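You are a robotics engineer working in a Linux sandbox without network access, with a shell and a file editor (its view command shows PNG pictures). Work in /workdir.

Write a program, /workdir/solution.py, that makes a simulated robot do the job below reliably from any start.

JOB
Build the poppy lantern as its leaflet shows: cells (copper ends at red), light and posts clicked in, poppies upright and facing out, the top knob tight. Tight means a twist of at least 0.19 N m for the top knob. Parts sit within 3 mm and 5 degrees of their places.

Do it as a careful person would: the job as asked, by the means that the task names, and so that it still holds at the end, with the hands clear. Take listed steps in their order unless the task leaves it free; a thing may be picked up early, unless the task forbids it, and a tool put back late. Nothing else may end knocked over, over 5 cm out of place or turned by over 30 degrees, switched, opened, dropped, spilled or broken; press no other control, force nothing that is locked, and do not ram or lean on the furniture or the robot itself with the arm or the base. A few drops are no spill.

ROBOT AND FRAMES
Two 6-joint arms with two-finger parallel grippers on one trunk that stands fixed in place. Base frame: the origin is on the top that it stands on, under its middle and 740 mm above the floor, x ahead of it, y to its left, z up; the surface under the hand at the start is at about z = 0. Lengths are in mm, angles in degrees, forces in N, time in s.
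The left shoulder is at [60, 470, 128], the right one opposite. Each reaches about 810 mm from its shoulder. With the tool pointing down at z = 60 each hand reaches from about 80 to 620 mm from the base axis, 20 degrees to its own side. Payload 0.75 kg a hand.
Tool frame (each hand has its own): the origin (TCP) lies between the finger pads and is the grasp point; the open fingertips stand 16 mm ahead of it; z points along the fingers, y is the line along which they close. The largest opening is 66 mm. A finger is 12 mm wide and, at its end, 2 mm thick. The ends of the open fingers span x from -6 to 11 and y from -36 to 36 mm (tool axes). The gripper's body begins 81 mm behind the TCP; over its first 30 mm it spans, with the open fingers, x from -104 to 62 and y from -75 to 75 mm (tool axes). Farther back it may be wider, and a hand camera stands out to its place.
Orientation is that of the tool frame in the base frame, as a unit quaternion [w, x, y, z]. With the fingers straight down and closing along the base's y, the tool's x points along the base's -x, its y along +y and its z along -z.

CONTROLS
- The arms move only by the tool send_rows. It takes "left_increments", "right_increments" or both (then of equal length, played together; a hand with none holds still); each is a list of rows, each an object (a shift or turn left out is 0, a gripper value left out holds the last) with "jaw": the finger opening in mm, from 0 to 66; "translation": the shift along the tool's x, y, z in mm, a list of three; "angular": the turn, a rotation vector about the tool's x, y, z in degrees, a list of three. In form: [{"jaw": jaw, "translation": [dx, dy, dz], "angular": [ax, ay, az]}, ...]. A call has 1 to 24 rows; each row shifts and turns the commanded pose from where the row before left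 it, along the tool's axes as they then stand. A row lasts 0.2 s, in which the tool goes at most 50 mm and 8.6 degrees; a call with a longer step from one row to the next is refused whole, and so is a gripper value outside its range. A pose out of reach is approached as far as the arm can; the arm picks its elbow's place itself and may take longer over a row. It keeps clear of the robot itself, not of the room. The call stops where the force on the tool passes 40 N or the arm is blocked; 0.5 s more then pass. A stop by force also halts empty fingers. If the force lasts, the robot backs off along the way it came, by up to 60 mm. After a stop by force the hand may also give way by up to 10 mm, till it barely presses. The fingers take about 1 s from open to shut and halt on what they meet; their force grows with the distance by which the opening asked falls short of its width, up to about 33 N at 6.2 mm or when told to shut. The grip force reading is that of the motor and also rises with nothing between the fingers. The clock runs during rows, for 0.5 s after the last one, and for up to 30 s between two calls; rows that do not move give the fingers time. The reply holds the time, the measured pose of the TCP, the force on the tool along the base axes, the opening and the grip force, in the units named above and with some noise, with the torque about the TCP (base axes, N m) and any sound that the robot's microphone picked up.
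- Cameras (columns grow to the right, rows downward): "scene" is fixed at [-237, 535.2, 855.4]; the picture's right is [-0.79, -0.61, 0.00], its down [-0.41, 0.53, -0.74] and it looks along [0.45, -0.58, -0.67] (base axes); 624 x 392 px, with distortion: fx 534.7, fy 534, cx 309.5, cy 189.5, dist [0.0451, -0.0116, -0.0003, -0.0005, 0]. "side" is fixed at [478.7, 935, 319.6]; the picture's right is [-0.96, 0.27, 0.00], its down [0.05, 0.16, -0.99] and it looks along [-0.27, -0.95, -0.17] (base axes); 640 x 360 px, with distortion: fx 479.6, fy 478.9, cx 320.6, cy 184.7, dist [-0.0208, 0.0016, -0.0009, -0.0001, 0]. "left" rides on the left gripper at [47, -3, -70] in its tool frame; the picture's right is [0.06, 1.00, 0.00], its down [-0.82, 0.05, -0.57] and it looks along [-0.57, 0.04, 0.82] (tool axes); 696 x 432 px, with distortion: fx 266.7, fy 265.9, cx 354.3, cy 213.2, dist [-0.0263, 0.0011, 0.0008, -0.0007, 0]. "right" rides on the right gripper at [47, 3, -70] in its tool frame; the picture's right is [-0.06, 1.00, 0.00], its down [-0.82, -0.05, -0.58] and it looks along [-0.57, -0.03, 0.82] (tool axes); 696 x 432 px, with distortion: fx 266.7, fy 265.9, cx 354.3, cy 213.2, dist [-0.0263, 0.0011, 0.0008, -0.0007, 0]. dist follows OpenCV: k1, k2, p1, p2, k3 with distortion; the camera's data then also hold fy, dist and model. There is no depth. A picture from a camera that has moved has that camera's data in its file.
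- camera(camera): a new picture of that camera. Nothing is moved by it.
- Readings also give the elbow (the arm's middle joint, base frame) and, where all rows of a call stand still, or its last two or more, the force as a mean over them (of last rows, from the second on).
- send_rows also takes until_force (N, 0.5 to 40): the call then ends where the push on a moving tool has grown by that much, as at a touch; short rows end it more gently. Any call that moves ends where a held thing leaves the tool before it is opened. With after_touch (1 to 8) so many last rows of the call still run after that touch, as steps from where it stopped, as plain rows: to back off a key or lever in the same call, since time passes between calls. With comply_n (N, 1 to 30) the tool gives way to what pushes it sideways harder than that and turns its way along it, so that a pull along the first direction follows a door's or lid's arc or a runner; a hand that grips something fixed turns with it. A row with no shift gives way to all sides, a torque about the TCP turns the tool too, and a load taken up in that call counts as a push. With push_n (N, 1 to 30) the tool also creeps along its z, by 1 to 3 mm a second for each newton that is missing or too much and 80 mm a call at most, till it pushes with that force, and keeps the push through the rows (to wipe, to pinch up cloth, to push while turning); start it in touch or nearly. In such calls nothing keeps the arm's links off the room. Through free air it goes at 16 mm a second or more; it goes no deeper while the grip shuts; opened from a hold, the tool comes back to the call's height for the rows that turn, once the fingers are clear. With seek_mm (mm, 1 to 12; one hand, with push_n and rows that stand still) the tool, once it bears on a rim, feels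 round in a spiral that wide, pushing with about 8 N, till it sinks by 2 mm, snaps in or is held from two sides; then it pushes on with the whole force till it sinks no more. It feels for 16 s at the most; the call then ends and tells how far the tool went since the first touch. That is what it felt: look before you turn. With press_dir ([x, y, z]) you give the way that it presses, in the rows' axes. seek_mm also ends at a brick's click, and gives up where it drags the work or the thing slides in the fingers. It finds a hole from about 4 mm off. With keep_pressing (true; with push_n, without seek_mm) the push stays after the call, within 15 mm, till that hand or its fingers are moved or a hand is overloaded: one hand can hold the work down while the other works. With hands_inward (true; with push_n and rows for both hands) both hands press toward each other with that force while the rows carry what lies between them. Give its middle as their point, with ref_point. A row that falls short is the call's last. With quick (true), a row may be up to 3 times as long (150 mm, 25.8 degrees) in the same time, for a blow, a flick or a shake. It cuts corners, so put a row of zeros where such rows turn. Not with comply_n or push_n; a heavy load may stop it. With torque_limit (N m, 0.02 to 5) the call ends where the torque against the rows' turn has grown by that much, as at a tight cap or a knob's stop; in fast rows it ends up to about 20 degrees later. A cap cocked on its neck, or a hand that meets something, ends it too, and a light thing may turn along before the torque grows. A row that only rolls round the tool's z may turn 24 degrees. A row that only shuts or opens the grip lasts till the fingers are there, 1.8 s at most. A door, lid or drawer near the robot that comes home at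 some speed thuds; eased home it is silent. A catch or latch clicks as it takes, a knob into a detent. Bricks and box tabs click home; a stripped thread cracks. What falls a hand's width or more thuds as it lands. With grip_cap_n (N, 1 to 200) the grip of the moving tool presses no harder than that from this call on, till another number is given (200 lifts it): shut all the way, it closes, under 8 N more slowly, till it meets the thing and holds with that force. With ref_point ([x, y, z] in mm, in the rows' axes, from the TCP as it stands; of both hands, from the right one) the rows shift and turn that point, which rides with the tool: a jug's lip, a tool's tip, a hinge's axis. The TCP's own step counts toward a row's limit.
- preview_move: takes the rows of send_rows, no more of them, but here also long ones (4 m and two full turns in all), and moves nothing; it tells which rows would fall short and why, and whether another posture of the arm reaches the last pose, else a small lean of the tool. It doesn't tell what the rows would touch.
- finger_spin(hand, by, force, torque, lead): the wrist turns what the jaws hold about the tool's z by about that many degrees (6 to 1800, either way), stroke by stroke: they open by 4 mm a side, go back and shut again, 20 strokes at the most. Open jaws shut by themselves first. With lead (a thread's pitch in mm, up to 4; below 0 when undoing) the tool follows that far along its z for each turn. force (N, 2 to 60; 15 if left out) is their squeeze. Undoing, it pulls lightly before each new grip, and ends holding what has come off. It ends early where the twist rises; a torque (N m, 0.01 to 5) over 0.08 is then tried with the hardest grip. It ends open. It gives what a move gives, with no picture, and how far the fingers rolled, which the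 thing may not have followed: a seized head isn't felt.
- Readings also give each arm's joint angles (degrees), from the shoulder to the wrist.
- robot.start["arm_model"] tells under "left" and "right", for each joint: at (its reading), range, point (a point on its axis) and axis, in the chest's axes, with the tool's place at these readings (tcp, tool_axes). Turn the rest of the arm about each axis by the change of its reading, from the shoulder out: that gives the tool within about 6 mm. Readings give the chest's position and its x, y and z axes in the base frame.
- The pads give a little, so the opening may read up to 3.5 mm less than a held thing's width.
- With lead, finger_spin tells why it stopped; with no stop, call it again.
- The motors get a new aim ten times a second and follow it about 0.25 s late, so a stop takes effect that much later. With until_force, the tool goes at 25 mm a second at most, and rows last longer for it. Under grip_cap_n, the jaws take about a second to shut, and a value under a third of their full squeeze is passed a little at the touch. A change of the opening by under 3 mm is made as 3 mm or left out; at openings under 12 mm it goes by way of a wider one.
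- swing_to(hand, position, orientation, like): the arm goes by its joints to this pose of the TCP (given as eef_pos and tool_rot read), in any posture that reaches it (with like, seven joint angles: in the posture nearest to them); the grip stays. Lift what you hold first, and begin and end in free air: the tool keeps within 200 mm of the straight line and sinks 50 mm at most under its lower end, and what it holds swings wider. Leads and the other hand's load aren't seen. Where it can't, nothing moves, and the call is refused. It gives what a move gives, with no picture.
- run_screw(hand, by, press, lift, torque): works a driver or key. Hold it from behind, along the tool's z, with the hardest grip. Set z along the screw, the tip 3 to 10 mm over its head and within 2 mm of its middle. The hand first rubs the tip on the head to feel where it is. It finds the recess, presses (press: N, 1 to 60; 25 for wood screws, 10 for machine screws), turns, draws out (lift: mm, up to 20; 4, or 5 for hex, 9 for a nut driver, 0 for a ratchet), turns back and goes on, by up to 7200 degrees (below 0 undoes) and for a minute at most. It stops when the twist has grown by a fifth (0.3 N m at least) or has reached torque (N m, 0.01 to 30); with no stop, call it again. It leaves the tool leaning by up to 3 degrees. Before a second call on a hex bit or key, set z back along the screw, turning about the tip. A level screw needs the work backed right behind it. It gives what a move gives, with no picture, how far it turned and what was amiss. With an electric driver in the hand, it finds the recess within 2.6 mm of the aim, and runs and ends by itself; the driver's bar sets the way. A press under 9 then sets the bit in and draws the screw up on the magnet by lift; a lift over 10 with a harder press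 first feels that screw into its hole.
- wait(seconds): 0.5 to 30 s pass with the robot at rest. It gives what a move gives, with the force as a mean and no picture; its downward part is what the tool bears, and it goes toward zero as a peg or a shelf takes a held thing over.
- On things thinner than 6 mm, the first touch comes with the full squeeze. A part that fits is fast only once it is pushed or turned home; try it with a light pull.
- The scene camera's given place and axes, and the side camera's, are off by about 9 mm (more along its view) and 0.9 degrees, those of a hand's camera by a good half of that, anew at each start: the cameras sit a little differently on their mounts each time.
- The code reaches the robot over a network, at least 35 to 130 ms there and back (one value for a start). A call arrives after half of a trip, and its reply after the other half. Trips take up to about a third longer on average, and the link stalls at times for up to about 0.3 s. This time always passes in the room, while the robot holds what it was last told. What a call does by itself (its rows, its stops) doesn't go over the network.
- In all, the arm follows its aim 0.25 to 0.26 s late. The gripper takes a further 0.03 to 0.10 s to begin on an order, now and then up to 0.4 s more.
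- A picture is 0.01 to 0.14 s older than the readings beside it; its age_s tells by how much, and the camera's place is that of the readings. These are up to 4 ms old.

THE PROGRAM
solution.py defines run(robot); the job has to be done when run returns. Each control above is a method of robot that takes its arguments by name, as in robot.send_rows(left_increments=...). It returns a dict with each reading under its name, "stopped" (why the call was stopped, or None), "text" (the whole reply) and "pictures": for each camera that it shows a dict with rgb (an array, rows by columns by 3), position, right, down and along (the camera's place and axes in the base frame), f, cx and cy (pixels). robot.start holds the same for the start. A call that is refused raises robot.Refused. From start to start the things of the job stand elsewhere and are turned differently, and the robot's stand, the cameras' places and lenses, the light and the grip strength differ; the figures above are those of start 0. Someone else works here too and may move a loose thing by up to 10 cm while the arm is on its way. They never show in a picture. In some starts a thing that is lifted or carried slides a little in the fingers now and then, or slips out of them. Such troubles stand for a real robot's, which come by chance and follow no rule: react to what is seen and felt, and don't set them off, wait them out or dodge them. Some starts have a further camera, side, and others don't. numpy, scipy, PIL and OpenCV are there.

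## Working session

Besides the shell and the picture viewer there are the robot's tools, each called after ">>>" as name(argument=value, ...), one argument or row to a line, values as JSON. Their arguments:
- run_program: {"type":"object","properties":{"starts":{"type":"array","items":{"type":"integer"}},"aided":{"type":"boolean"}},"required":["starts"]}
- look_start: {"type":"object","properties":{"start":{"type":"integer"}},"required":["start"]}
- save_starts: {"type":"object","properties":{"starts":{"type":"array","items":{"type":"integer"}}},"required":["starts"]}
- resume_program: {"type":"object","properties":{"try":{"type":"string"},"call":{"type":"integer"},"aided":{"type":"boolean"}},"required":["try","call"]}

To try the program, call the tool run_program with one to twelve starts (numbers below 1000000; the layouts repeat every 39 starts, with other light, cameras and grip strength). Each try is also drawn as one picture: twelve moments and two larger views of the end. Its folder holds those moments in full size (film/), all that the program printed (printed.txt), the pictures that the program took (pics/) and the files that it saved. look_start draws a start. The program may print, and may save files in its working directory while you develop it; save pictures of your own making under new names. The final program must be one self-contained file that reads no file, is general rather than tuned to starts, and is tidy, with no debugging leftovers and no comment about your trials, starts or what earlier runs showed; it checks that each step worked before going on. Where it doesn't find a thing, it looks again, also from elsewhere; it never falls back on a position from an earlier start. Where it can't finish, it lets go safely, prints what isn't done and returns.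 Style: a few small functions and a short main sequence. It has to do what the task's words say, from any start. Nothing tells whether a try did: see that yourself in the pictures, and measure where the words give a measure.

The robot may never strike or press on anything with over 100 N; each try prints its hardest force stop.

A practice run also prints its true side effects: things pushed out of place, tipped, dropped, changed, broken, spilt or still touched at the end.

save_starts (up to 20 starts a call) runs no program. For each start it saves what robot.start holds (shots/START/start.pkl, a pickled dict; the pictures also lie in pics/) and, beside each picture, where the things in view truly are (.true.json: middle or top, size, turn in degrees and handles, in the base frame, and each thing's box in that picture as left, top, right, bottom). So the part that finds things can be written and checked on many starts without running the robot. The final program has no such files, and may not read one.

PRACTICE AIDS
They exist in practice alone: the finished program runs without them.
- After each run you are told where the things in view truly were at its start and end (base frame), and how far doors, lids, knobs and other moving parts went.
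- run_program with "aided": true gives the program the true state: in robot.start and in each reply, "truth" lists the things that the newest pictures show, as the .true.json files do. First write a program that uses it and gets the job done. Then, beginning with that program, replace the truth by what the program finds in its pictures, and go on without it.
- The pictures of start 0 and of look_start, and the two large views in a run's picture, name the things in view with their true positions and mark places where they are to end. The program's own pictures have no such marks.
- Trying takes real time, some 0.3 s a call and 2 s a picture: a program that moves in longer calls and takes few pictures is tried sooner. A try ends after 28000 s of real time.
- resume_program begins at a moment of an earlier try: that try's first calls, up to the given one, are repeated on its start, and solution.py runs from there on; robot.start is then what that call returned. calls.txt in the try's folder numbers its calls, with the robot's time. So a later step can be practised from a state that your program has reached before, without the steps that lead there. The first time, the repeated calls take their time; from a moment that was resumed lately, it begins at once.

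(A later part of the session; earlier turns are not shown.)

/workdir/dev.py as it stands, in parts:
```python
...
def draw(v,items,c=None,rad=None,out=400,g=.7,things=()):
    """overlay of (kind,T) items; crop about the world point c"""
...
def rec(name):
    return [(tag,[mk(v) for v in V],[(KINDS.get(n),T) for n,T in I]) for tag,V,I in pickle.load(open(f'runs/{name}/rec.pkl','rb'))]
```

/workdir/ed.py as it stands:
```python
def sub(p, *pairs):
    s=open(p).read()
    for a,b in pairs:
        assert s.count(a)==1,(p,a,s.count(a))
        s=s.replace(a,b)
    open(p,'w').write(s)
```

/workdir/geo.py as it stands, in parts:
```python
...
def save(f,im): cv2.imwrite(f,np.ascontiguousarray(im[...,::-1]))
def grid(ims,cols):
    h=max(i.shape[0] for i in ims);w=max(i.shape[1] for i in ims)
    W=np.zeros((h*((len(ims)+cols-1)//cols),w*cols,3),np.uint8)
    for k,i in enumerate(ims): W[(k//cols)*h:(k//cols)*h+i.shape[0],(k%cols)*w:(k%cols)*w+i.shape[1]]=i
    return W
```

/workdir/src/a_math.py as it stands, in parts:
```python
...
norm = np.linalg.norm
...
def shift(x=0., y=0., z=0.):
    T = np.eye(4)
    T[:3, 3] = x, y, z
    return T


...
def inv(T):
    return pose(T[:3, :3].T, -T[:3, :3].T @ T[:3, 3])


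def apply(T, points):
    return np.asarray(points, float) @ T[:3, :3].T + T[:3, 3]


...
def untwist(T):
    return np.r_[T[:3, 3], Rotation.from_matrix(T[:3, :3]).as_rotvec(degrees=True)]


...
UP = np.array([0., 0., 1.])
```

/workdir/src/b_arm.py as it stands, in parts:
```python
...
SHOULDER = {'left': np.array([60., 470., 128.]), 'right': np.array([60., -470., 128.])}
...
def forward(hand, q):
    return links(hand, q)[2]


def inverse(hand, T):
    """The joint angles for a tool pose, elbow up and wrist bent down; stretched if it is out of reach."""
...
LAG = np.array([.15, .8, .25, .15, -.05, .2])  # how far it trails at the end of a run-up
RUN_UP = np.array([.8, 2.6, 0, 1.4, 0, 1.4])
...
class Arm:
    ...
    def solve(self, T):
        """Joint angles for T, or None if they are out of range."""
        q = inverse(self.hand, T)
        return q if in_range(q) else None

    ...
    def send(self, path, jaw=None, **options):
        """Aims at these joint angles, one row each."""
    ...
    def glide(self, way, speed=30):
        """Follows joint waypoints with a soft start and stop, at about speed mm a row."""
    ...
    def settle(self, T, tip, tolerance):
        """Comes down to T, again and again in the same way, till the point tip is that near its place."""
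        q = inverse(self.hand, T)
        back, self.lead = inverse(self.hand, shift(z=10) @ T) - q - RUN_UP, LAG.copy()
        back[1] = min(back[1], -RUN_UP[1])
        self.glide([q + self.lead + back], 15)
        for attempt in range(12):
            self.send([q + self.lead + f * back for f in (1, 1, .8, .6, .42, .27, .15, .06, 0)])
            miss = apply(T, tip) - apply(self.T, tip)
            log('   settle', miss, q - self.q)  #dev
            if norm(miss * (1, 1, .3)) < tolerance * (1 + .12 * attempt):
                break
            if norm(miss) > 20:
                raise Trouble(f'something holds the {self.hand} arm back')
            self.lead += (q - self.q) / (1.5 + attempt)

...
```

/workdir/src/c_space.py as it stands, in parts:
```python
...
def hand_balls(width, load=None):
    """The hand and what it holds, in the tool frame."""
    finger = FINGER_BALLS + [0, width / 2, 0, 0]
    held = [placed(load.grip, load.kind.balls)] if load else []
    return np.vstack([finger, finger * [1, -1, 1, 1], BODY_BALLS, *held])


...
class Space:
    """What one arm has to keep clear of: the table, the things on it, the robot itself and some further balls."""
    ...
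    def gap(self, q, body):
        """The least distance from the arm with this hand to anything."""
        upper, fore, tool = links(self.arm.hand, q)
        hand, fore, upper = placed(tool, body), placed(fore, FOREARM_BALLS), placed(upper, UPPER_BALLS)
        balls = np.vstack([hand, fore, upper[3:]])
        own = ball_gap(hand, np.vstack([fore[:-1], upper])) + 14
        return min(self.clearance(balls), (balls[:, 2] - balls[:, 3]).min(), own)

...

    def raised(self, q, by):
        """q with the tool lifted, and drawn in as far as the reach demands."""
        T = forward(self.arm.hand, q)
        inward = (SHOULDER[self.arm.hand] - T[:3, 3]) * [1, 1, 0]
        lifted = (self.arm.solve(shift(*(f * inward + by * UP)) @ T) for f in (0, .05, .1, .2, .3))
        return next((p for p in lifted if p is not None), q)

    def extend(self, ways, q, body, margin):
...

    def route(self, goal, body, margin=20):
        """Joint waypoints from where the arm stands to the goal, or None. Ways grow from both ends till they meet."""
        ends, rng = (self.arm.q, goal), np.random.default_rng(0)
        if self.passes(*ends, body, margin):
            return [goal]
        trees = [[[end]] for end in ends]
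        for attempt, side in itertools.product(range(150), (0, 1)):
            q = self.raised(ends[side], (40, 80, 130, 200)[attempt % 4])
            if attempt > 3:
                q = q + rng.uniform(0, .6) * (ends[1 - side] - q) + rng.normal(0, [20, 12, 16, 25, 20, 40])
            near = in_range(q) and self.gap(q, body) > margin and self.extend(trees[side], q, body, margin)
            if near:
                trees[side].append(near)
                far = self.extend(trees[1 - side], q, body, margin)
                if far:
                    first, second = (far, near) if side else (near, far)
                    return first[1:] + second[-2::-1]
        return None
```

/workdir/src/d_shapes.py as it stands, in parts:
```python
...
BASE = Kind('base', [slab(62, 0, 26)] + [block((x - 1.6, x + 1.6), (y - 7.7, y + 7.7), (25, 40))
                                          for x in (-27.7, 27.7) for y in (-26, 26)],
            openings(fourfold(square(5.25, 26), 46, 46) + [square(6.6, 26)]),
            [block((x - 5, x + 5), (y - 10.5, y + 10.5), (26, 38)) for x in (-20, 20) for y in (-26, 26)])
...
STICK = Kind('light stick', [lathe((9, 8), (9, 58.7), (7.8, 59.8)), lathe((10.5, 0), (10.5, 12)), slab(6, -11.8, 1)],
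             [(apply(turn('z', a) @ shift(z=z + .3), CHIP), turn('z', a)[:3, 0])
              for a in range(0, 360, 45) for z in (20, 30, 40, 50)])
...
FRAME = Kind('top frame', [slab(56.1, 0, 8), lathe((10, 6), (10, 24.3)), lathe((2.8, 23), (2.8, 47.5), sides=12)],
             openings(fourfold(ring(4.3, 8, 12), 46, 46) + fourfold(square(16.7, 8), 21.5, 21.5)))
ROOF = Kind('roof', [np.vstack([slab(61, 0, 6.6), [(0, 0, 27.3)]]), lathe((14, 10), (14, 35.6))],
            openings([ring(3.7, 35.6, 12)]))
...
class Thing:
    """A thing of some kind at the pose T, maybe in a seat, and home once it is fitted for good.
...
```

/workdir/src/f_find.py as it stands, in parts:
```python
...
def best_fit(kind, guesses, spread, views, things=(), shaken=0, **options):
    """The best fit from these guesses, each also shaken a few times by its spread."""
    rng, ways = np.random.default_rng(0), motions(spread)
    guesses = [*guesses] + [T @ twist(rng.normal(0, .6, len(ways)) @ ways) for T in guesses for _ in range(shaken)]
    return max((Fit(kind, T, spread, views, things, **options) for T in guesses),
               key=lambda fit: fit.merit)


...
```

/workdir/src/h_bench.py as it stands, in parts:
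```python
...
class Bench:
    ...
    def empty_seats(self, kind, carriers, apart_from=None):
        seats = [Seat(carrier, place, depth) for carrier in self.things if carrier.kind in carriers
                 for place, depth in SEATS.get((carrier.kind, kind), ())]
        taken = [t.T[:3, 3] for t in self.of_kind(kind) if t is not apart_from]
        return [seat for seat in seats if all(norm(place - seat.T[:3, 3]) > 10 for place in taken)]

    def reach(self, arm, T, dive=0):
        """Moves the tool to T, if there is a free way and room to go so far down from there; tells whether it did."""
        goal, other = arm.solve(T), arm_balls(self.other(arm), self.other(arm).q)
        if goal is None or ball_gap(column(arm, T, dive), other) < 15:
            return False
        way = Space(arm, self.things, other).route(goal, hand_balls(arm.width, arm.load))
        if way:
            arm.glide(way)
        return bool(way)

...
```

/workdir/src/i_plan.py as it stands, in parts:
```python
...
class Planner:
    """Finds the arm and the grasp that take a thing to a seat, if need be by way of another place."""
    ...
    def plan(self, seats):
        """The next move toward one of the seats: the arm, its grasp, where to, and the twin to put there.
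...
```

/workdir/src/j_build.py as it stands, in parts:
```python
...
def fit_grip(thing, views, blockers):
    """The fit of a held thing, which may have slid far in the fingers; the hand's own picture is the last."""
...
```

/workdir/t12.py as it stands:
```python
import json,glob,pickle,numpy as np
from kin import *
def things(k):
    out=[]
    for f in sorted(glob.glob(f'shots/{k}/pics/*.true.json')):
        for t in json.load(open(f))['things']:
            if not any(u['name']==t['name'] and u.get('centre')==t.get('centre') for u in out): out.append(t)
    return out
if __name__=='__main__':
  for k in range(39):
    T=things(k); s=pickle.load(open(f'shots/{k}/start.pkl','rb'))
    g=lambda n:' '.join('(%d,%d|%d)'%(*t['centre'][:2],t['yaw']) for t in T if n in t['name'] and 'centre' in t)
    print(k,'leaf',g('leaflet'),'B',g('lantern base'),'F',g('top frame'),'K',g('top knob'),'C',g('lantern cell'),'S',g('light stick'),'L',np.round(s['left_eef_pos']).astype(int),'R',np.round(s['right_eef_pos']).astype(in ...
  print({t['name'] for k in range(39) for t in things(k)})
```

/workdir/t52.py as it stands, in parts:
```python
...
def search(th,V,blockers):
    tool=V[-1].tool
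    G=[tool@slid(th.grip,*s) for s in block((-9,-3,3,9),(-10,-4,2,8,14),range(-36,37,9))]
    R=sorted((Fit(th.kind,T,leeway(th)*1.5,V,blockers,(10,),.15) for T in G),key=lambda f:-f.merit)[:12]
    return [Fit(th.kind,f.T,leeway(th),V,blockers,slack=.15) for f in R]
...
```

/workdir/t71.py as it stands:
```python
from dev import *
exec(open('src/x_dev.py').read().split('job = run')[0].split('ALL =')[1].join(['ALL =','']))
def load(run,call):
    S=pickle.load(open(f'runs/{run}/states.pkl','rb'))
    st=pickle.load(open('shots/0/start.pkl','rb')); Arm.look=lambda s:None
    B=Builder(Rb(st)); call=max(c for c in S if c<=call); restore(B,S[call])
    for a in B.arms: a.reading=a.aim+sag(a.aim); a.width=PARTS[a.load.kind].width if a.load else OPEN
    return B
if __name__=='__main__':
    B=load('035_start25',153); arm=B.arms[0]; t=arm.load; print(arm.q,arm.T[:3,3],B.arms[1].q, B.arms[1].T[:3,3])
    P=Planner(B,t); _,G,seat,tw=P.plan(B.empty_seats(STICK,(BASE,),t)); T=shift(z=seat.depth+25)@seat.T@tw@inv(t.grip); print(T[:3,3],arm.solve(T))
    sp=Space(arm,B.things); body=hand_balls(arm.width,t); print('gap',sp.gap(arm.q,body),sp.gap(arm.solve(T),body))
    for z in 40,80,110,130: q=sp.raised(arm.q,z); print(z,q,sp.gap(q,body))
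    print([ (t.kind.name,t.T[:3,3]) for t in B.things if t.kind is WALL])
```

```bash
cd /workdir; grep -v '^ *$' runs/035_start37/printed.txt | awk '/call 416/{f=1} f' | cut -c1-170 | head -120
```

```text
PICK pane left lean 15.14 True call 416
 locate rack 0.64 569.22 [-0.19 0.94 0.54 0.45 -0.12 -0.88]
 locate pane 0.52 145.74 [-5.24 0.24 0.54 0.21 0.91 -1.41]
 wide 0.62 138.35 [-8.39 -2.05 0.37 0.22 0.5 0.01]
 facing 0.0
 settle [-2.87 -1.49 -1.84] [-0.53 0.31 -0.1 0.29 0.26 -0.75]
 settle [-0.92 -0.15 -1.36] [-0.16 0.15 0.06 0.14 0.05 0.03]
 settle [-0.53 0.24 -1.06] [-0.05 0.09 0.08 0.03 0.04 -0.11]
 locate pane 0.56 302.63 [1.49 0.41 0.11 -0.05 0.35 0.15]
 down [-0.24 0. -0.2 ] [3.03 1.55 1.58] F [1.6 -1.9 5.1] w 17.0 0.1
 shut [-0.16 -0.03 -0.53] [-0.53 -0.95 1.49] F [-0.9 -1.4 6.1] w 2.2 29.1
 up [0.53 0.29 -0.01] [0.14 0.6 -3.98] F [0.7 -2.5 -6.2] w 2.2 28.4
 grip 0.76 122.42 [0.32 3.94 1.63 0.28 -0.27 -0.17]
 fine 0.75 122.94 [0.33 3.95 1.8 0.21 -0.29 -0.18]
 facing 0.0
PLACE lean 14.93 True call 430
 locate base 0.74 892.46 [0.23 -0.01 -0.37 0.1 0.08 0.06]
 anchor right 0.75 626.98 [0.22 0.51 0.01 0.21 0.45 0.11]
 anchor left 0.69 265.6 [-0.3 -0.54 -0.16 0.03 -0.3 -0.11]
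 grip 0.73 295.18 [-1.18 -0.22 -3.49 -0.42 0.43 0.12]
 fine 0.73 295.97 [-1.4 -0.28 -3.53 -0.43 0.39 0.09]
 facing 0.28
 settle [-3.32 -2.34 -2.05] [-0.45 1.24 -1.89 0.16 1.12 -0.58]
Setback: row 1 steps farther than a row can; nothing moved.
 locate base 0.71 2540.34 [-0.39 -0.83 0.67 -0.23 0.16 -0. ]
 locate stand 0.77 1095.91 [-1.69 -1.84 -0.71 0.05 0.02 -0.22]
 locate rack 0.67 738.16 [3.88 1.91 0.45 -0.24 0.12 -0.18]
 find roof 0.99 0.72 [403.38 -109.1 -0.44]
 find top frame 0.99 0.71 [465.94 -368.01 -0.42]
 find top frame 0.56 0.29 [416.25 -381.3 -0.5 ]
 find top frame 0.55 0.31 [453.95 -324.32 0.07]
 find knob 0.98 0.69 [472.11 51.02 -0.79]
 find knob 0.71 0.45 [464.28 -367.18 0.08]
 find knob 0.67 0.34 [410.54 -336.44 -0.2 ]
wall [200. -672. 450.] 0.0 [0. 0. 1.] 0.0
beyond [475. 500. 140.] 0.0 [0. 0. 1.] 0.0
base [184.49 -78.84 19.89] -162.98 [0. -0. 1.] 0.0
stand [270.38 -305.52 8.1 ] -10.83 [-0.01 -0. 1. ] 0.0
rack [317.33 95.51 8.78] 20.38 [-0.01 0. 1. ] 0.0
leaflet [585.32 -61.72 127.4 ] -0.78 [0.47 -0. 0.88] 0.0
pane [369.97 115.11 50.87] -159.6 [0.05 0.02 1. ] 0.0
roof [403.38 -109.14 17.36] 61.23 [-0. -0. 1.] 0.0
top frame [465.86 -368.07 23.33] 14.77 [-0. -0. 1.] 0.0
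knob [472.07 51.04 14.71] 10.61 [-0. 0. 1.] 0.0
PLACE lean 14.88 False call 464
 locate rack 0.7 1159.47 [-0.52 -0.58 -0.69 -0.14 0.36 -0.18]
 anchor right 0.7 617.73 [-0.53 -0.16 0.25 -0.1 0.15 -0.02]
 anchor left 0.69 539.67 [0.45 0.11 -0.33 0.14 0.08 0.02]
 grip 0.63 251.54 [1.02 2.8 -0.04 -0.81 -0.58 0.16]
 fine 0.65 208.66 [1.41 2.51 -0.01 -0.91 -0.78 0.3 ]
 facing 0.43
 settle [-5.81 -1.64 -2.19] [-1.15 0.3 -0.11 0.96 0.3 -1.86]
 settle [-1.06 0.05 -0.54] [-0.25 0.28 -0.36 0.3 0.48 -0.29]
 settle [-1.37 -0.68 0.49] [-0.2 -0.1 0.05 0.05 -0.01 -0.3 ]
 settle [-0.17 -1.28 1.56] [-0.14 -0.05 -0.23 0.07 0.12 -0.1 ]
 settle [-0.5 -0.48 -1.12] [-0.09 0.06 0.14 0. -0.24 -0.13]
 settle [-0.68 0.26 -0.98] [0.01 0.12 0.01 -0.12 0.07 0.1 ]
 settle [0.18 -0.41 -1.03] [-0.11 0.06 0.12 0.17 -0.28 -0.13]
 z 13.5 [-0.07 0.06 -0.15] [0.64 0.43 14.11] F [0.3 -2.6 4.7] w 2.2 29.2
 z 10.5 [-0.29 -0.04 0.01] [1.42 -0.17 12.89] F [0.9 -1.9 7.9] w 2.2 29.3
 z 7.5 [-0.56 -0.43 -0.02] [2.31 -1.18 12.77] F [2.7 -4.5 12.8] w 2.2 29.3
BLOCKED
PLACE lean 13.99 False call 484
 locate rack 0.72 1373.43 [0.11 -0.44 -0.13 -0.07 0.34 0.14]
 anchor right 0.72 846.98 [-0.62 -0.45 0.4 -0.25 0.03 0.12]
 anchor left 0.72 524.58 [0.63 0.42 -0.42 0.19 0.1 -0.12]
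 grip 0.66 205.05 [0.32 -0.7 -1.61 -0.28 -0.52 0.54]
 slid? 0.67 245.01 [-0.2 0.08 -1.9 -0.19 -0.4 -0.11]
 fine 0.67 244.95 [-0.34 0.27 -2.06 -0.2 -0.49 -0.27]
 facing 0.42
 settle [-5.16 -1.57 -1.88] [-1.11 0.32 -0.19 0.93 0.27 -1.57]
 settle [-1.38 -0.18 -1.29] [-0.24 0.28 -0.19 0.18 0.23 -0.37]
 settle [-1.06 -0.81 0.86] [-0.17 -0.01 -0.16 0.08 0.17 -0.62]
 settle [-0.58 -0.88 0.34] [-0.04 0.05 -0.14 -0.15 0.07 0.04]
 settle [0.07 -0.83 -0.67] [-0.06 0.12 -0.03 0.03 -0.16 -0.05]
 settle [-0.4 -0.09 0.16] [-0.11 0.04 -0.1 0.15 0.13 -0.33]
 z 13.5 [-0.02 -0.06 -0.14] [0.78 -0.43 13.95] F [0.9 -1. 5.1] w 2.2 28.7
 z 10.5 [-0.09 -0.14 -0.04] [0.86 0.07 12.06] F [0.9 -2.3 6.2] w 2.2 29.1
 z 7.5 [-0.41 -0.2 -0.05] [1.34 -0.73 11.83] F [0.5 -1.9 10.8] w 2.2 28.6
 z 4.5 [-0.61 -0.48 0.07] [2.23 -1.54 11.62] F [2.5 -3.7 15.2] w 2.2 29.1
BLOCKED
PLACE lean 13.76 False call 503
 locate rack 0.69 1177.0 [0.03 -1.28 0.31 0.02 -0.2 0.38]
 anchor right 0.7 706.79 [-0.54 -0.48 0.58 -0.29 0.12 0.06]
 anchor left 0.67 468.22 [0.57 0.41 -0.63 0.11 -0.07 -0.07]
 grip 0.61 244.6 [0.82 0.57 -1.77 -0.15 -0.43 -0.03]
 fine 0.61 244.64 [0.96 0.55 -1.76 -0.16 -0.45 -0.05]
 facing 0.45
 settle [-5.88 -1.8 -2.04] [-1.06 0.34 -0.21 0.79 0.4 -1.84]
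 settle [-1.57 -0.76 -0.95] [-0.37 0.13 -0.03 0.33 0. -0.62]
 settle [-0.76 -0.57 -0.29] [-0.21 0.03 0. 0.16 -0.05 -0.07]
 settle [0.08 -0.24 0.48] [-0.04 -0.1 0.06 0.04 -0.1 0.15]
 z 13.5 [-0.08 0.12 0.18] [0.74 -0.45 13.87] F [0.2 -0.8 4.9] w 2.2 28.6
 z 10.5 [-0.05 -0.04 0.2 ] [1.12 -0.34 11.38] F [0.5 -1.5 6.7] w 2.2 28.9
 z 7.5 [-0.27 -0.18 0.04] [1.7 -1.04 10.76] F [1.8 -2.9 9.6] w 2.2 28.6
 z 4.5 [-0.66 -0.33 0.14] [2.58 -1.66 10.53] F [3.5 -2.9 13.5] w 2.2 28.4
BLOCKED
PLACE lean 13.45 False call 520
 locate rack 0.71 1107.73 [-0. -1.37 -0.4 -0.02 0.26 0.1 ]
 anchor right 0.71 640.69 [-0.69 -0.2 0.47 -0.23 0.06 0.1 ]
 anchor left 0.72 463.81 [0.7 0.12 -0.6 0.19 0.09 -0.1 ]
 grip 0.58 227.55 [0.36 0.9 -2.74 -1.43 -0.19 0.09]
 fine 0.58 227.49 [0.41 0.83 -2.84 -1.47 -0.16 0.13]
 facing 0.47
 settle [-5.75 -1.65 -2.55] [-0.99 0.57 -0.43 0.63 0.55 -1.66]
 settle [-1.8 -0.2 -0.47] [-0.23 0.18 -0.2 0.04 0.32 -0.03]
 settle [-0.79 -0.98 0.07] [-0.26 -0.16 0.23 0.21 -0.36 -0.34]
 settle [-0.61 -0.1 0.07] [-0.22 0.09 -0.18 0.29 0.22 -0.28]
 settle [-0.52 -0.15 -0.37] [-0.1 -0.05 0.15 0.07 -0.16 -0.14]
 z 13.5 [0.02 0.07 -0.03] [0.9 0.43 14.45] F [-0.4 -0.8 4.7] w 2.2 29.4
 z 10.5 [-0.11 -0.12 -0.02] [0.87 0.45 11.65] F [1. -2. 5.4] w 2.2 29.2
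 z 7.5 [-0.44 -0.19 -0.09] [1.64 -0.75 10.43] F [1. -1.8 9. ] w 2.2 29.3
 z 4.5 [-0.57 -0.38 -0.07] [2.23 -1.36 10.12] F [2.4 -4.4 10.7] w 2.2 29.3
 z 1.5 [-0.95 -0.53 -0.07] [3.21 -2.06 9.59] F [1.2 -3.3 14.8] w 2.2 29.0
BLOCKED
PLACE lean 11.79 False call 539
 locate rack 0.69 957.01 [-0.44 -0.01 0.06 -0.04 -0.11 0.14]
 anchor right 0.7 507.67 [-0.72 -0.26 0.57 -0.08 0.07 0.09]
 anchor left 0.67 463.21 [0.67 0.22 -0.46 0.14 -0.07 -0.08]
 grip 0.56 236.18 [0.57 -3.24 -0.19 -0.61 -0.38 0.27]
```

```bash
cd /workdir; cat dev.py | head -80
```

```text
# dev helpers: import the modules of src/ as one namespace
import glob,pickle,time,sys
log=lambda *a: None
keep=checkpoint=log
exec(''.join(open(f).read() for f in sorted(glob.glob('/workdir/src/[a-w]_*.py'))))
np.set_printoptions(suppress=True,linewidth=200,precision=2)
from geo import gam,save,grid
from t12 import things as true_things
class Rb:
    def __init__(s,start): s.start=start
def run15(k):
    st,log=pickle.load(open(f'runs/015_start{k}/log.pkl','rb')); arms={h:Arm(Rb(st),h) for h in('right','left')}
    V=[]
    for tag,h,p,r,tr in log:
        v=View(arms[h],p); v.tag=tag; V.append(v)
    T={}
    for l in [st['truth']]+[l[4] for l in log]:
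        for t in l or []:
            if 'centre' in t:
                g=T.setdefault(t['name'],[]); g[:]=[u for u in g if norm(np.subtract(u['centre'],t['centre']))>12]+[t]
    return arms,V,T
S15=[1,3,8,11,13,16,17,20,22,24,26,27]
def draw(v,items,c=None,rad=None,out=400,g=.7,things=()):
    """overlay of (kind,T) items; crop about the world point c"""
    if c is None: s=out/696; p=np.array([347.5,215.5]); W,H=out,int(432*s)
    else:
        C=apply(inv(v.T),c); p=v.pixels(C)[0]; s=out/(2*rad*v.focus[0]/max(C[2],20)); W=H=out
    im=gam(cv2.warpAffine(v.rgb,np.array([[-s,0,W/2+s*p[0]],[0,-s,H/2+s*p[1]]]),(W,H),flags=cv2.INTER_CUBIC),g)
    for n,(kind,T) in enumerate(items):
        oth=[Thing(a,b) for a,b in items if b is not T]+list(things)
        for q in v.outline(kind,T,oth)[0]: cv2.circle(im,tuple(((np.array([W,H])/2-s*(q-p))*16).astype(int).tolist()),12,[(0,255,0),(0,255,255),(255,255,0),(255,0,255)][n%4],-1,cv2.LINE_AA,4)
    return im
def from_truth(T):
    out=[]
    for name,L in T.items():
        for t in L:
            name=t['name']; c=np.array(t['centre'],float); Y=turn('z',t['yaw']); P=shift(*c)@Y
            if name=='lantern base': out.append(Thing(BASE,P@shift(z=-c[2])))
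            elif name=='top frame': out.append(Thing(FRAME,P@shift(z=-24)))
            elif name=='lantern roof': out.append(Thing(ROOF,P@shift(z=-c[2])))
            elif name=='top knob': out.append(Thing(KNOB,P@shift(z=-15)))
            elif name=='grooved post': out.append(Thing(POST,P@shift(z=-46)))
            elif name=='poppy pane': out.append(Thing(PANE,P@turn('z',-90)@shift(z=-46)))
            elif name=='lantern cell': out.append(Thing(CELL,P))
            elif name=='light stick': out.append(Thing(STICK,P@turn('y',t['tilt'])@shift(z=-24)))
    ps=[t for t in out if t.kind is POST]
    if len(ps)==4:
        c=np.mean([t.T[:3,3] for t in ps],0); d=max(ps,key=lambda t:t.T[1,3]).T[:3,3]-c
        out.append(Thing(STAND,shift(c[0],c[1])@turn('z',heading(d)-90)))
    ps=[t for t in out if t.kind is PANE]
    if len(ps)==4:
        c=np.mean([t.T[:3,3] for t in ps],0); out.append(Thing(RACK,shift(c[0],c[1])@turn('z',heading(ps[0].T[:3,0]))))
    return out
def cal15(k):
    arms,V,T=run15(k); x=pickle.load(open('v/cal15.pkl','rb'))[k]
    for h,y in(('right',x[:12]),('left',x[12:24])): arms[h].offsets=y[:6]; arms[h].mount=MOUNT[h]@twist(y[6:])
    for v in V: v.place()
    return arms,V,from_truth(T)
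KINDS={k.name:k for k in (BASE,CELL,STICK,POST,PANE,FRAME,ROOF,KNOB,STAND,RACK)}
class _A: pass
def mk(v):
    w=View.__new__(View); w.rgb=cv2.imdecode(v[0],1); w.arm=_A(); w.arm.hand,w.T,w.tool,w.focus,w.centre,w.dist,wd,w.arm.wood,w.arm.mount=v[1:10]; w.fingers=hand_kind(round(wd)); w.width=wd; w.load=v[10] and [(KINDS[n],g) for n,g in v[10]] if len(v)>10 else []; return w
def rec(name):
    return [(tag,[mk(v) for v in V],[(KINDS.get(n),T) for n,T in I]) for tag,V,I in pickle.load(open(f'runs/{name}/rec.pkl','rb'))]
```

```bash
cd /workdir; python t71.py; ./pr.sh 035_start25 035_start32 035_start8; cp -r src src_bak035
```

```text
[ 40.42 -20.24 146.94   2.87  44.34 -14.06] [ 225.89 -319.51   53.36] [-94.79   2.9  120.89  77.77  38.52 104.82] [144.63  22.05 148.77]
[ 119.79 -179.95   53.41] [ 78.69  -1.5  127.44  -0.62  53.61  78.36]
gap 15.699976210192972 33.76997534636776
40 [ 40.42 -25.63 142.04   2.46  54.61 -13.43] -1.1383688926406421
80 [ 40.42 -29.15 136.25   2.24  63.92 -12.99] -11.752561559746482
110 [ 40.42 -30.75 131.41   2.13  70.36 -12.72] -16.460204081769916
130 [ 40.42 -31.39 127.96   2.09  74.44 -12.56] -18.31627166166504
[('wall', array([   0., -581.,    0.]))]
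== 035_start25 |69 cell R2 >7 * @-3 |109 cell R22 >12 * @0 |140 light R8~ l67(1,5) >0~ <Setback: the right arm has no free way.> <CALL 155 send_rows stopped in row 13 (right hand): the arm was blocked (upper a measured one 46 N 1> <Setback: the right arm could not follow.> <CALL 157 send_rows stopped in row 12 (right hand): the arm was blocked (upper a measured one 46 N 2> <Setback: the right arm could not follow.> >0~ @-2 |186 light R46 l68(3,5) g71(1,13) >44 g61(1,15) <REPLAN> >45 g59(3,1) * seek-1 @-1 |223 post R0 >1 * seek-1 @-1 |253 post R0 >0 * seek-0 @-0 |281 post R0 >0 seek12 seek10 <BLOCKED> >1 * seek-1 @-1 |329 post R0 >0 * @-2 |357 pane L3 <TRUTH moved poppy pane [172. 157. 52.] -> [179. 152. 52.] tilt 3 call 369> >0 <TRUTH moved parts stand [258. -229. 10.] -> [251. -235. 10.] tilt 0 call 373> @1 |403 pane R16 r63(4,1) >16 <BLOCKED> >15 @1 |464 pane L16 >15 <BLOCKED> >14 <BLOCKED> >13 @2 P100(4,2) |565 pane R3 >0 @-1 P100(3,0) |618 pane R30 p72(4,6) <TRUTH moved panel rack [219. 126. 10.] -> [224. 119. 10.] tilt 0 call 630> >29 @-2 |664 top R0 >1 seek-2 @-2 b45(5,2) W57(5,6) t34(3,1) W37(5,2) t38(6,2) W40(18,3) <Setback: the top frame is not where it was.> <Setback: a top frame was not found.> <Setback: a top frame was not found.> <Setback: a top frame was not found.> <Setback: a top frame was not found.> <Setback: a top frame was not found.> <Setback: a top frame was not found.> <Setback: a top frame was not found.> <Setback: a top frame was not found.> <Setback: a top frame was not found.> <Giving up: too many tries have failed.> <Not done: 1 top frame not fitted, 1 roof not fitted, 1 knob not fitted, knob not tight.>  
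== 035_start32 |68 cell R21 c69(3,2) <TRUTH moved light stick [146. -350. 16.] -> [145. -370. 10.] tilt 92 call 79> >6 * @-1 |100 cell R0 >7 * @-0 |136 light R18~ l24(3,8) W46(13,18) <Setback: the light stick is not where it was.> <Setback: no grasp takes the light stick on.> <Setback: no grasp takes the light stick on.> <Setback: no grasp takes the light stick on.> <Setback: no grasp takes the light stick on.> <Setback: no grasp takes the light stick on.> <Setback: no grasp takes the light stick on.> <Setback: no grasp takes the light stick on.> <Setback: no grasp takes the light stick on.> <Setback: no grasp takes the light stick on.> <Giving up: too many tries have failed.> <Not done: 1 light stick not fitted, 4 post not fitted, 4 pane not fitted, 1 top frame not fitted, 1 roof not fitted, 1 knob not fitted, knob not tight>  
== 035_start8 |67 cell R0 >7 * @-0 |102 cell R22 >6 * @0 |131 light R16 <CALL 138 send_rows None row 4 (row 4: the arm would meet the robot's body; short by 6.0 mm and 0.0 degrees)> <Setback: the right arm could not follow.> <Setback: a light stick was not found.> |186 light R46 l34(2,18) W48(14,21) <Setback: the light stick is not where it was.> <Setback: a light stick was not found.> |233 light R49 l36(3,0) W40(16,24) <Setback: the light stick is not where it was.> |261 light R2~ l68(2,5) <CALL 272 send_rows None row 5 (row 5: the arm would meet the robot's body; short by 3.0 mm and 0.0 degrees)> <Setback: the right arm could not follow.> |296 light R18~ g55(1,11) >19~ @-0 |318 light R31 l61(3,23) W67(3,1) >61 seek2 * seek-2 @-3 |353 post R0 >0 * seek-3 @-3 |382 post R0 >0 * seek-1 @-1 |408 post R0 >0 * seek-1 @-1 |438 post R0 s74(3,0) >1 * seek-1 @-1 |464 pane R3 >0 @0 P100(6,4) |509 pane R3 >0 @-0 |553 pane R3 >0 @0 |603 pane R2 p59(4,1) W65(7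,1) >0 @-1 |642 pane R3 >0 @-1 |689 top R0 >0 seek-1 @-1 |718 roof R0 >0 @-1 |754 knob R0 k69(3,0) >0 <REPLAN> >0 @-2 |797 tight R0 k62........ M0.32 M0.34 M0.42 @-2 k69(5,26) <KNOB [0.62 0.22 -5.5 0.08 -0. 26.91]>  
```

```bash
cd /workdir; cat > p1.py <<'E'
from ed import sub
sub('src/b_arm.py',
("""        back, self.lead = inverse(self.hand, shift(z=10) @ T) - q - RUN_UP, LAG.copy()
        back[1] = min(back[1], -RUN_UP[1])
        self.glide([q + self.lead + back], 15)
        for attempt in range(12):
            self.send([q + self.lead + f * back for f in (1, 1, .8, .6, .42, .27, .15, .06, 0)])
""","""        lift, self.lead = inverse(self.hand, shift(z=10) @ T) - q, LAG.copy()
        back = lift / max(1, abs(lift[2]) / 3) - RUN_UP
        back[1] = min(back[1], -RUN_UP[1])
        self.glide([q + self.lead + back / 2], 15)
        for attempt in range(12):
            self.send([q + self.lead + f * back for f in (.5, 1, 1, .8, .6, .42, .27, .15, .06, 0)])
"""))
sub('src/c_space.py',
('''    def raised(self, q, by):
        """q with the tool lifted, and drawn in as far as the reach demands."""
        T = forward(self.arm.hand, q)
        inward = (SHOULDER[self.arm.hand] - T[:3, 3]) * [1, 1, 0]
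        lifted = (self.arm.solve(shift(*(f * inward + by * UP)) @ T) for f in (0, .05, .1, .2, .3))
        return next((p for p in lifted if p is not None), q)
''','''    def raised(self, q, by, body, margin):
        """q with the tool lifted, and drawn in or pushed out as far as the reach and the room demand."""
        T = forward(self.arm.hand, q)
        inward = (SHOULDER[self.arm.hand] - T[:3, 3]) * [1, 1, 0]
        lifted = (self.arm.solve(shift(*(f * inward + by * UP)) @ T) for f in (0, .05, -.08, .1, -.16, .2, .3, -.3))
        return next((p for p in lifted if p is not None and self.gap(p, body) > margin), q)

    def headroom(self, body):
        """How far the tool is best lifted, straight up."""
        lifted = {z: self.arm.solve(shift(z=z) @ self.arm.T) for z in range(130 if self.arm.load else 70, -1, -10)}
        return max(lifted, key=lambda z: -99 if lifted[z] is None else min(self.gap(lifted[z], body), 20))
'''),
("def route(self, goal, body, margin=20):","def route(self, goal, body, margin):"),
("range(150), (0, 1)):","range(100), (0, 1)):"),
("q = self.raised(ends[side], (40, 80, 130, 200)[attempt % 4])","q = self.raised(ends[side], (40, 80, 130, 200)[attempt % 4], body, margin)"))
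sub('src/h_bench.py',
("""        way = Space(arm, self.things, other).route(goal, hand_balls(arm.width, arm.load))
""","""        space, body = Space(arm, self.things, other), hand_balls(arm.width, arm.load)
        way = space.route(goal, body, 20) or space.route(goal, body, 11)
"""))
E
python p1.py; cat > t72.py <<'E'
from t71 import *
B=load('035_start25',153); arm=B.arms[0]; t=arm.load
P=Planner(B,t); _,G,seat,tw=P.plan(B.empty_seats(STICK,(BASE,),t)); T=shift(z=seat.depth+25)@seat.T@tw@inv(t.grip)
sp=Space(arm,B.things); body=hand_balls(arm.width,t)
t0=time.time(); print(sp.route(arm.solve(T),body,20),time.time()-t0); print(sp.headroom(body))
E
python t72.py
```

```text
[array([ 27.07, -11.31, 125.16,  -1.46,  86.31,  -7.15]), array([ 81.39,   0.63, 135.67, -34.76, 108.88, 112.02]), array([ 78.69,  -1.5 , 127.44,  -0.62,  53.61,  78.36])] 0.31638360023498535
0
```

```bash
cd /workdir; python - <<'E'
import glob,re
for r in sorted(glob.glob('runs/02[4-7]_*')+glob.glob('runs/035_*')):
    kind=None; out=''
    for l in open(r+'/printed.txt'):
        w=l.split()
        if not w: continue
        if w[0]=='PICK': kind=w[1]
        if kind in('top','roof','knob'):
            n=[float(x) for x in re.findall(r'-?\d+\.?\d*',l)]
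            if w[0]=='PLACE': out+=' |'+kind[0]
            if w[0]=='anchor': out+=' %s%d/%d'%(w[1][0],100*n[0],n[1])
            if w[0]=='fine' and out and not out.endswith(')') and re.search(r'/\d+$',out): out+=' g%d(%.1f)'%(100*n[0],max(map(abs,n[2:5])))
            if w[0]=='seek': out+=' s%.0f'%n[5]
    print(r[5:],out[:200])
E
```

```text
024_start1  |t l64/682 r0/0 g67(0.3) |r |r |r
024_start10 
024_start12 
024_start13 
024_start2 
024_start4  |t l71/637 r0/0 g67(0.5) |r |r |r
024_start5  |t l68/161 r0/0 g68(0.2) |r |r |r
024_start6 
024_start7 
024_start9 
025_start10  |t l65/688 r0/0 g64(0.3) |r l61/657 r0/0 g64(0.6) |k r70/846 l66/136 g62(1.2)
025_start13 
025_start2  |t l70/656 r0/0 g69(0.3) |r l74/822 r0/0 g69(0.4) |k r63/598 l68/153 g57(0.3)
025_start6 
025_start7  |t l68/514 r0/0 g66(0.8) |r l63/862 r0/0 g62(0.6) |k l65/712 r66/112 g66(1.1)
025_start9  |t l70/463 r0/0 g68(0.4) |r l68/572 r0/0 g68(0.3) |k l67/479 r70/133 g65(0.9)
026_start13  |t l68/645 r0/0 g69(0.7) |r l67/865 r0/0 g59(1.4) |k l65/467 r69/119 g63(0.3)
026_start14  |t l72/515 r0/0 g69(0.9) |r l67/473 r0/0 g56(0.7) |k r57/519 l68/144 g64(0.2)
026_start15  |t l72/467 r0/0 g64(0.7) |r l66/387 r0/0 g69(7.5) |k l65/677 r72/122 g66(0.8)
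026_start18  |t l72/779 r0/0 g69(0.2) |r l73/910 r0/0 g61(0.2) |k l69/578 r69/136 g62(0.6)
026_start19  |t l71/481 r0/0 g68(0.7) |r l68/523 r0/0 g66(0.7) |k r65/707 l68/159 g61(3.8)
026_start21  |t l71/593 r0/0 g70(0.9) |r l68/765 r0/0 g65(0.9) |k l67/750 r69/148 g64(0.5)
026_start23  |t l69/551 r0/0 g64(0.2) |r l62/790 r0/0 g60(0.9) |k l68/776 r74/108 g68(1.1)
026_start6  |t l71/754 r0/0 g68(0.3) |r l70/786 r0/0 g60(0.6) |k r68/738 l76/114 g59(1.3)
027_start0  |t l68/795 r0/0 g33(2.0) |t l70/470 r0/0 g32(7.8) |t l68/537 r0/0 g32(2.6) |t |t l73/463 r0/0 g67(0.2) |r l66/679 r0/0 g64(0.5) s-0 |k l68/594 r66/143 g68(1.8)
027_start1  |t l72/528 r0/0 g67(0.4) |r l64/736 r0/0 g63(1.3) s-1 |k l65/807 r74/132 g68(0.9)
027_start11  |t l71/755 r0/0 g68(0.8) |r l69/906 r0/0 g62(0.7) |k r70/863 l69/121 g66(1.0)
027_start12  |t l71/524 r0/0 g68(0.4) s-1 |r l68/598 r0/0 g56(0.8) |k l71/499 r63/118 g64(1.2)
027_start3  |t l73/696 r0/0 g66(0.1) |r l66/910 r0/0 g63(0.8) |k l68/767 r73/113 g63(1.3)
027_start4  |t l69/635 r0/0 g67(0.5) |r l65/945 r0/0 g60(1.3) s-0 |k l64/694 r70/106 g70(0.6)
027_start5  |t l69/579 r0/0 g67(0.4) |r l70/959 r0/0 g62(0.7) |k r70/616 l73/101 g65(0.8)
027_start8 
035_start10 
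035_start20  |t l60/691 r0/0 g64(0.9) |r l59/680 r0/0 g60(1.4) |k l63/595 r69/132 g60(0.6)
035_start25  |t l71/674 r0/0 g55(0.2) s-2
035_start30  |t l73/626 r0/0 g68(0.7) |r l69/625 r0/0 g66(0.4) |k r67/575 l66/156 g64(1.0)
035_start32 
035_start37 
035_start7  |t l69/588 r0/0 g66(0.5) |r l66/688 r0/0 g61(0.8) |k l64/769 r66/113 g68(1.2)
035_start8  |t l68/596 r0/0 g69(0.7) s-1 |r l66/698 r0/0 g61(1.1) |k l64/613 r70/118 g55(0.7) |k l66/773 r70/115 g59(0.9)
```

```bash
cd /workdir; cat > t73.py <<'E'
from dev import *
import glob
for r in sorted(glob.glob('runs/02[67]_*')+glob.glob('runs/035_*')):
    R=rec(r[5:]); 
    for (tag0,V0,I0),(tag,V,I) in zip(R,R[1:]):
        if tag0=='sight' and tag=='grip' and I[0][0] in (FRAME,ROOF) and len(V)==2:
            kind,T=I[0]; w,o=V; grip=o.load[0][1]
            th=Thing(kind,T); th.grip=grip
            hand=[Thing(o.fingers,o.tool)]; things=[Thing(k,P) for k,P in I0 if k]
            own=fit_grip(th,[o],things)
            wf=best_fit(kind,[own.T],(2,2,2,.6,.6,.6),[w],things+hand,shaken=8,slack=.01)
            d=wf.T[:3,3]-own.T[:3,3]; dc=w.T[:3,:3].T@d; dirn=(own.T[:3,3]-w.T[:3,3]); dist=norm(dirn); dirn/=dist
            print(r[5:],kind.name[-4:],'own %.2f/%d w %.2f/%d'%(own.score,own.seen,wf.score,wf.seen),'d',d.round(1),'depth %.1f lat %.1f'%(d@dirn,norm(d-dirn*(d@dirn))),'rot',untwist(inv(own.T)@wf.T)[3:].round(1),'dist %d'%dist)
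E
python t73.py
```

```text
026_start13 rame own 0.67/298 w 0.71/440 d [-0.6 -0.2  0.1] depth -0.1 lat 0.7 rot [ 0.2 -0.2 -0.1] dist 207
026_start13 roof own 0.74/163 w 0.60/235 d [ 2.5  1.5 -0.4] depth -2.6 lat 1.3 rot [ 0.1 -0.3 -0.1] dist 239
026_start14 rame own 0.72/336 w 0.69/304 d [1.5 0.2 0.1] depth -0.2 lat 1.5 rot [-0.2 -0.3  0.1] dist 196
026_start14 roof own 0.77/153 w 0.64/234 d [1.9 1.7 0.8] depth -1.9 lat 1.8 rot [-0.5 -0.1  0.2] dist 207
026_start15 rame own 0.69/310 w 0.62/391 d [-0.2 -1.8 -0. ] depth 1.5 lat 1.0 rot [-0.5 -0.1  0.2] dist 236
026_start15 roof own 0.78/165 w 0.65/277 d [ 0.1  0.2 -0.1] depth -0.1 lat 0.2 rot [ 0.  -0.3 -0. ] dist 223
026_start18 rame own 0.70/375 w 0.74/287 d [-1.1 -0.9  0.4] depth 1.3 lat 0.8 rot [ 0.2  0.8 -0.3] dist 200
026_start18 roof own 0.77/173 w 0.63/255 d [ 0.3 -0.9  0.6] depth 0.7 lat 0.9 rot [ 1.1  0.2 -0.4] dist 210
026_start19 rame own 0.69/324 w 0.68/379 d [ 0.  -0.6 -0. ] depth 0.4 lat 0.4 rot [0.2 0.1 0.1] dist 250
026_start19 roof own 0.76/167 w 0.63/255 d [-1.4  1.5  0.4] depth -2.0 lat 0.5 rot [ 0.2 -0.  -0. ] dist 237
026_start21 rame own 0.68/325 w 0.73/293 d [ 0.9 -0.9  0.3] depth 0.8 lat 1.0 rot [-0.2  0.1  0.1] dist 211
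026_start21 roof own 0.78/156 w 0.64/251 d [1.4 0.1 0.5] depth -0.2 lat 1.5 rot [-0.2 -0.1  0.2] dist 230
026_start23 rame own 0.70/360 w 0.63/392 d [ 0.4 -1.4 -0.2] depth 1.2 lat 0.8 rot [-0.  -0.7  0.2] dist 234
026_start23 roof own 0.75/153 w 0.59/279 d [-0.7 -0.9 -0.8] depth 0.7 lat 1.2 rot [ 0.4 -0.9  0.3] dist 201
026_start6 rame own 0.69/297 w 0.72/278 d [-0.3 -2.  -0.6] depth 1.9 lat 1.0 rot [0.2 0.4 0.3] dist 199
026_start6 roof own 0.76/115 w 0.63/226 d [ 2.3 -0.1 -0.8] depth -1.7 lat 1.8 rot [ 0.2 -0.3  0.2] dist 220
027_start0 rame own 0.65/306 w 0.71/226 d [ 1.3  0.2 -0.2] depth -0.8 lat 1.1 rot [ 0.  -0.4  0.1] dist 226
027_start0 rame own 0.65/305 w 0.67/381 d [ 0.5 -0.5 -0.4] depth 0.6 lat 0.6 rot [ 0.1 -0.5  0.3] dist 215
027_start0 rame own 0.65/303 w 0.67/421 d [ 1.1 -1.6  0.1] depth -0.1 lat 1.9 rot [ 0.1 -0.3  0.1] dist 233
027_start0 rame own 0.67/329 w 0.67/387 d [ 0.2 -0.5  0.3] depth 0.3 lat 0.5 rot [ 0.3 -0.3  0.4] dist 216
027_start0 roof own 0.75/155 w 0.63/233 d [-0.5  1.6 -0.2] depth -1.4 lat 0.9 rot [-0.4 -0.5  0.2] dist 227
027_start1 rame own 0.71/317 w 0.65/348 d [ 0.2  0.4 -0.5] depth -0.2 lat 0.6 rot [-0.  -0.5 -0. ] dist 204
027_start1 roof own 0.77/169 w 0.64/256 d [ 1.   2.7 -0.3] depth -2.4 lat 1.6 rot [-0.1 -0.2 -0. ] dist 240
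027_start11 rame own 0.67/285 w 0.72/266 d [-0.1 -1.3  0.1] depth 0.8 lat 1.0 rot [-0.1  0.   0.3] dist 204
027_start11 roof own 0.77/140 w 0.58/247 d [ 4.1  1.6 -0.1] depth -4.0 lat 1.6 rot [ 0.4 -0.6  0.4] dist 205
027_start12 rame own 0.66/305 w 0.71/444 d [ 0.6 -0.6 -0.4] depth 0.5 lat 0.8 rot [0.4 0.2 0. ] dist 231
027_start12 roof own 0.75/148 w 0.57/265 d [3.3 1.8 0.5] depth -3.5 lat 1.6 rot [-0.1 -0.4  0.2] dist 211
027_start3 rame own 0.63/344 w 0.72/258 d [-0.8 -0.7 -0.2] depth 0.9 lat 0.5 rot [-0.  -0.2  0. ] dist 212
027_start3 roof own 0.76/165 w 0.55/248 d [-0.7  0.4 -0.2] depth -0.3 lat 0.8 rot [ 0.1 -0.5 -0.1] dist 214
027_start4 rame own 0.68/319 w 0.71/245 d [ 0.   0.4 -0.1] depth -0.2 lat 0.4 rot [ 0.2 -0.6  0.4] dist 207
027_start4 roof own 0.77/147 w 0.62/238 d [-1.1  0.6 -1.2] depth -0.8 lat 1.5 rot [ 0.4 -0.7  0.2] dist 216
027_start5 rame own 0.68/312 w 0.67/430 d [-0.7 -0.7  0.4] depth 0.7 lat 0.8 rot [-0.2 -0.1 -0. ] dist 200
027_start5 roof own 0.77/154 w 0.60/207 d [4.5 2.  1.2] depth -5.0 lat 0.7 rot [-0.5 -0.8  0.3] dist 211
035_start20 rame own 0.69/326 w 0.62/374 d [-0.2 -0.5 -1.2] depth 0.8 lat 1.0 rot [-0.4 -0.  -0.1] dist 211
035_start20 roof own 0.77/157 w 0.61/240 d [ 0.6  0.7 -1.8] depth -0.0 lat 2.0 rot [ 0.2 -0.2  0.2] dist 219
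035_start25 rame own 0.71/317 w 0.67/295 d [-3.5 -1.4 -0.2] depth -0.6 lat 3.8 rot [-1.1 -0.6  0.3] dist 200
035_start30 rame own 0.67/363 w 0.74/228 d [-0.4 -1.2  1. ] depth 0.4 lat 1.6 rot [ 0.4  0.3 -0.5] dist 215
035_start30 roof own 0.76/167 w 0.66/241 d [-0.1 -0.5  1.2] depth 0.0 lat 1.4 rot [ 0.5  0.5 -0.4] dist 228
035_start7 rame own 0.64/274 w 0.69/414 d [ 0.  -0.5 -0.6] depth 0.7 lat 0.4 rot [-0.1 -0.6  0. ] dist 226
035_start7 roof own 0.75/140 w 0.62/286 d [-0.8  2.3 -0.5] depth -1.9 lat 1.6 rot [ 0.3 -0.6  0.3] dist 205
035_start8 rame own 0.65/339 w 0.73/468 d [-0.4  0.5 -0.5] depth -0.1 lat 0.8 rot [-0.3  0.1  0.1] dist 214
035_start8 roof own 0.75/160 w 0.61/264 d [ 1.1  2.6 -0.5] depth -2.6 lat 1.4 rot [-0.  -0.8  0.3] dist 213
```

```bash
cd /workdir; cat > t74.py <<'E'
from dev import *
ims=[]
for r in '027_start5','027_start11','026_start13','027_start12':
    R=rec(r)
    for (tag0,V0,I0),(tag,V,I) in zip(R,R[1:]):
        if tag0=='sight' and tag=='grip' and I[0][0] is ROOF and len(V)==2:
            kind,T=I[0]; w,o=V
            ims.append(draw(w,[(kind,T)],apply(T,(0,0,5)),85,760,.6))
save('v/a.png',grid(ims,2))
E
python t74.py
```

```text
(no output)
```

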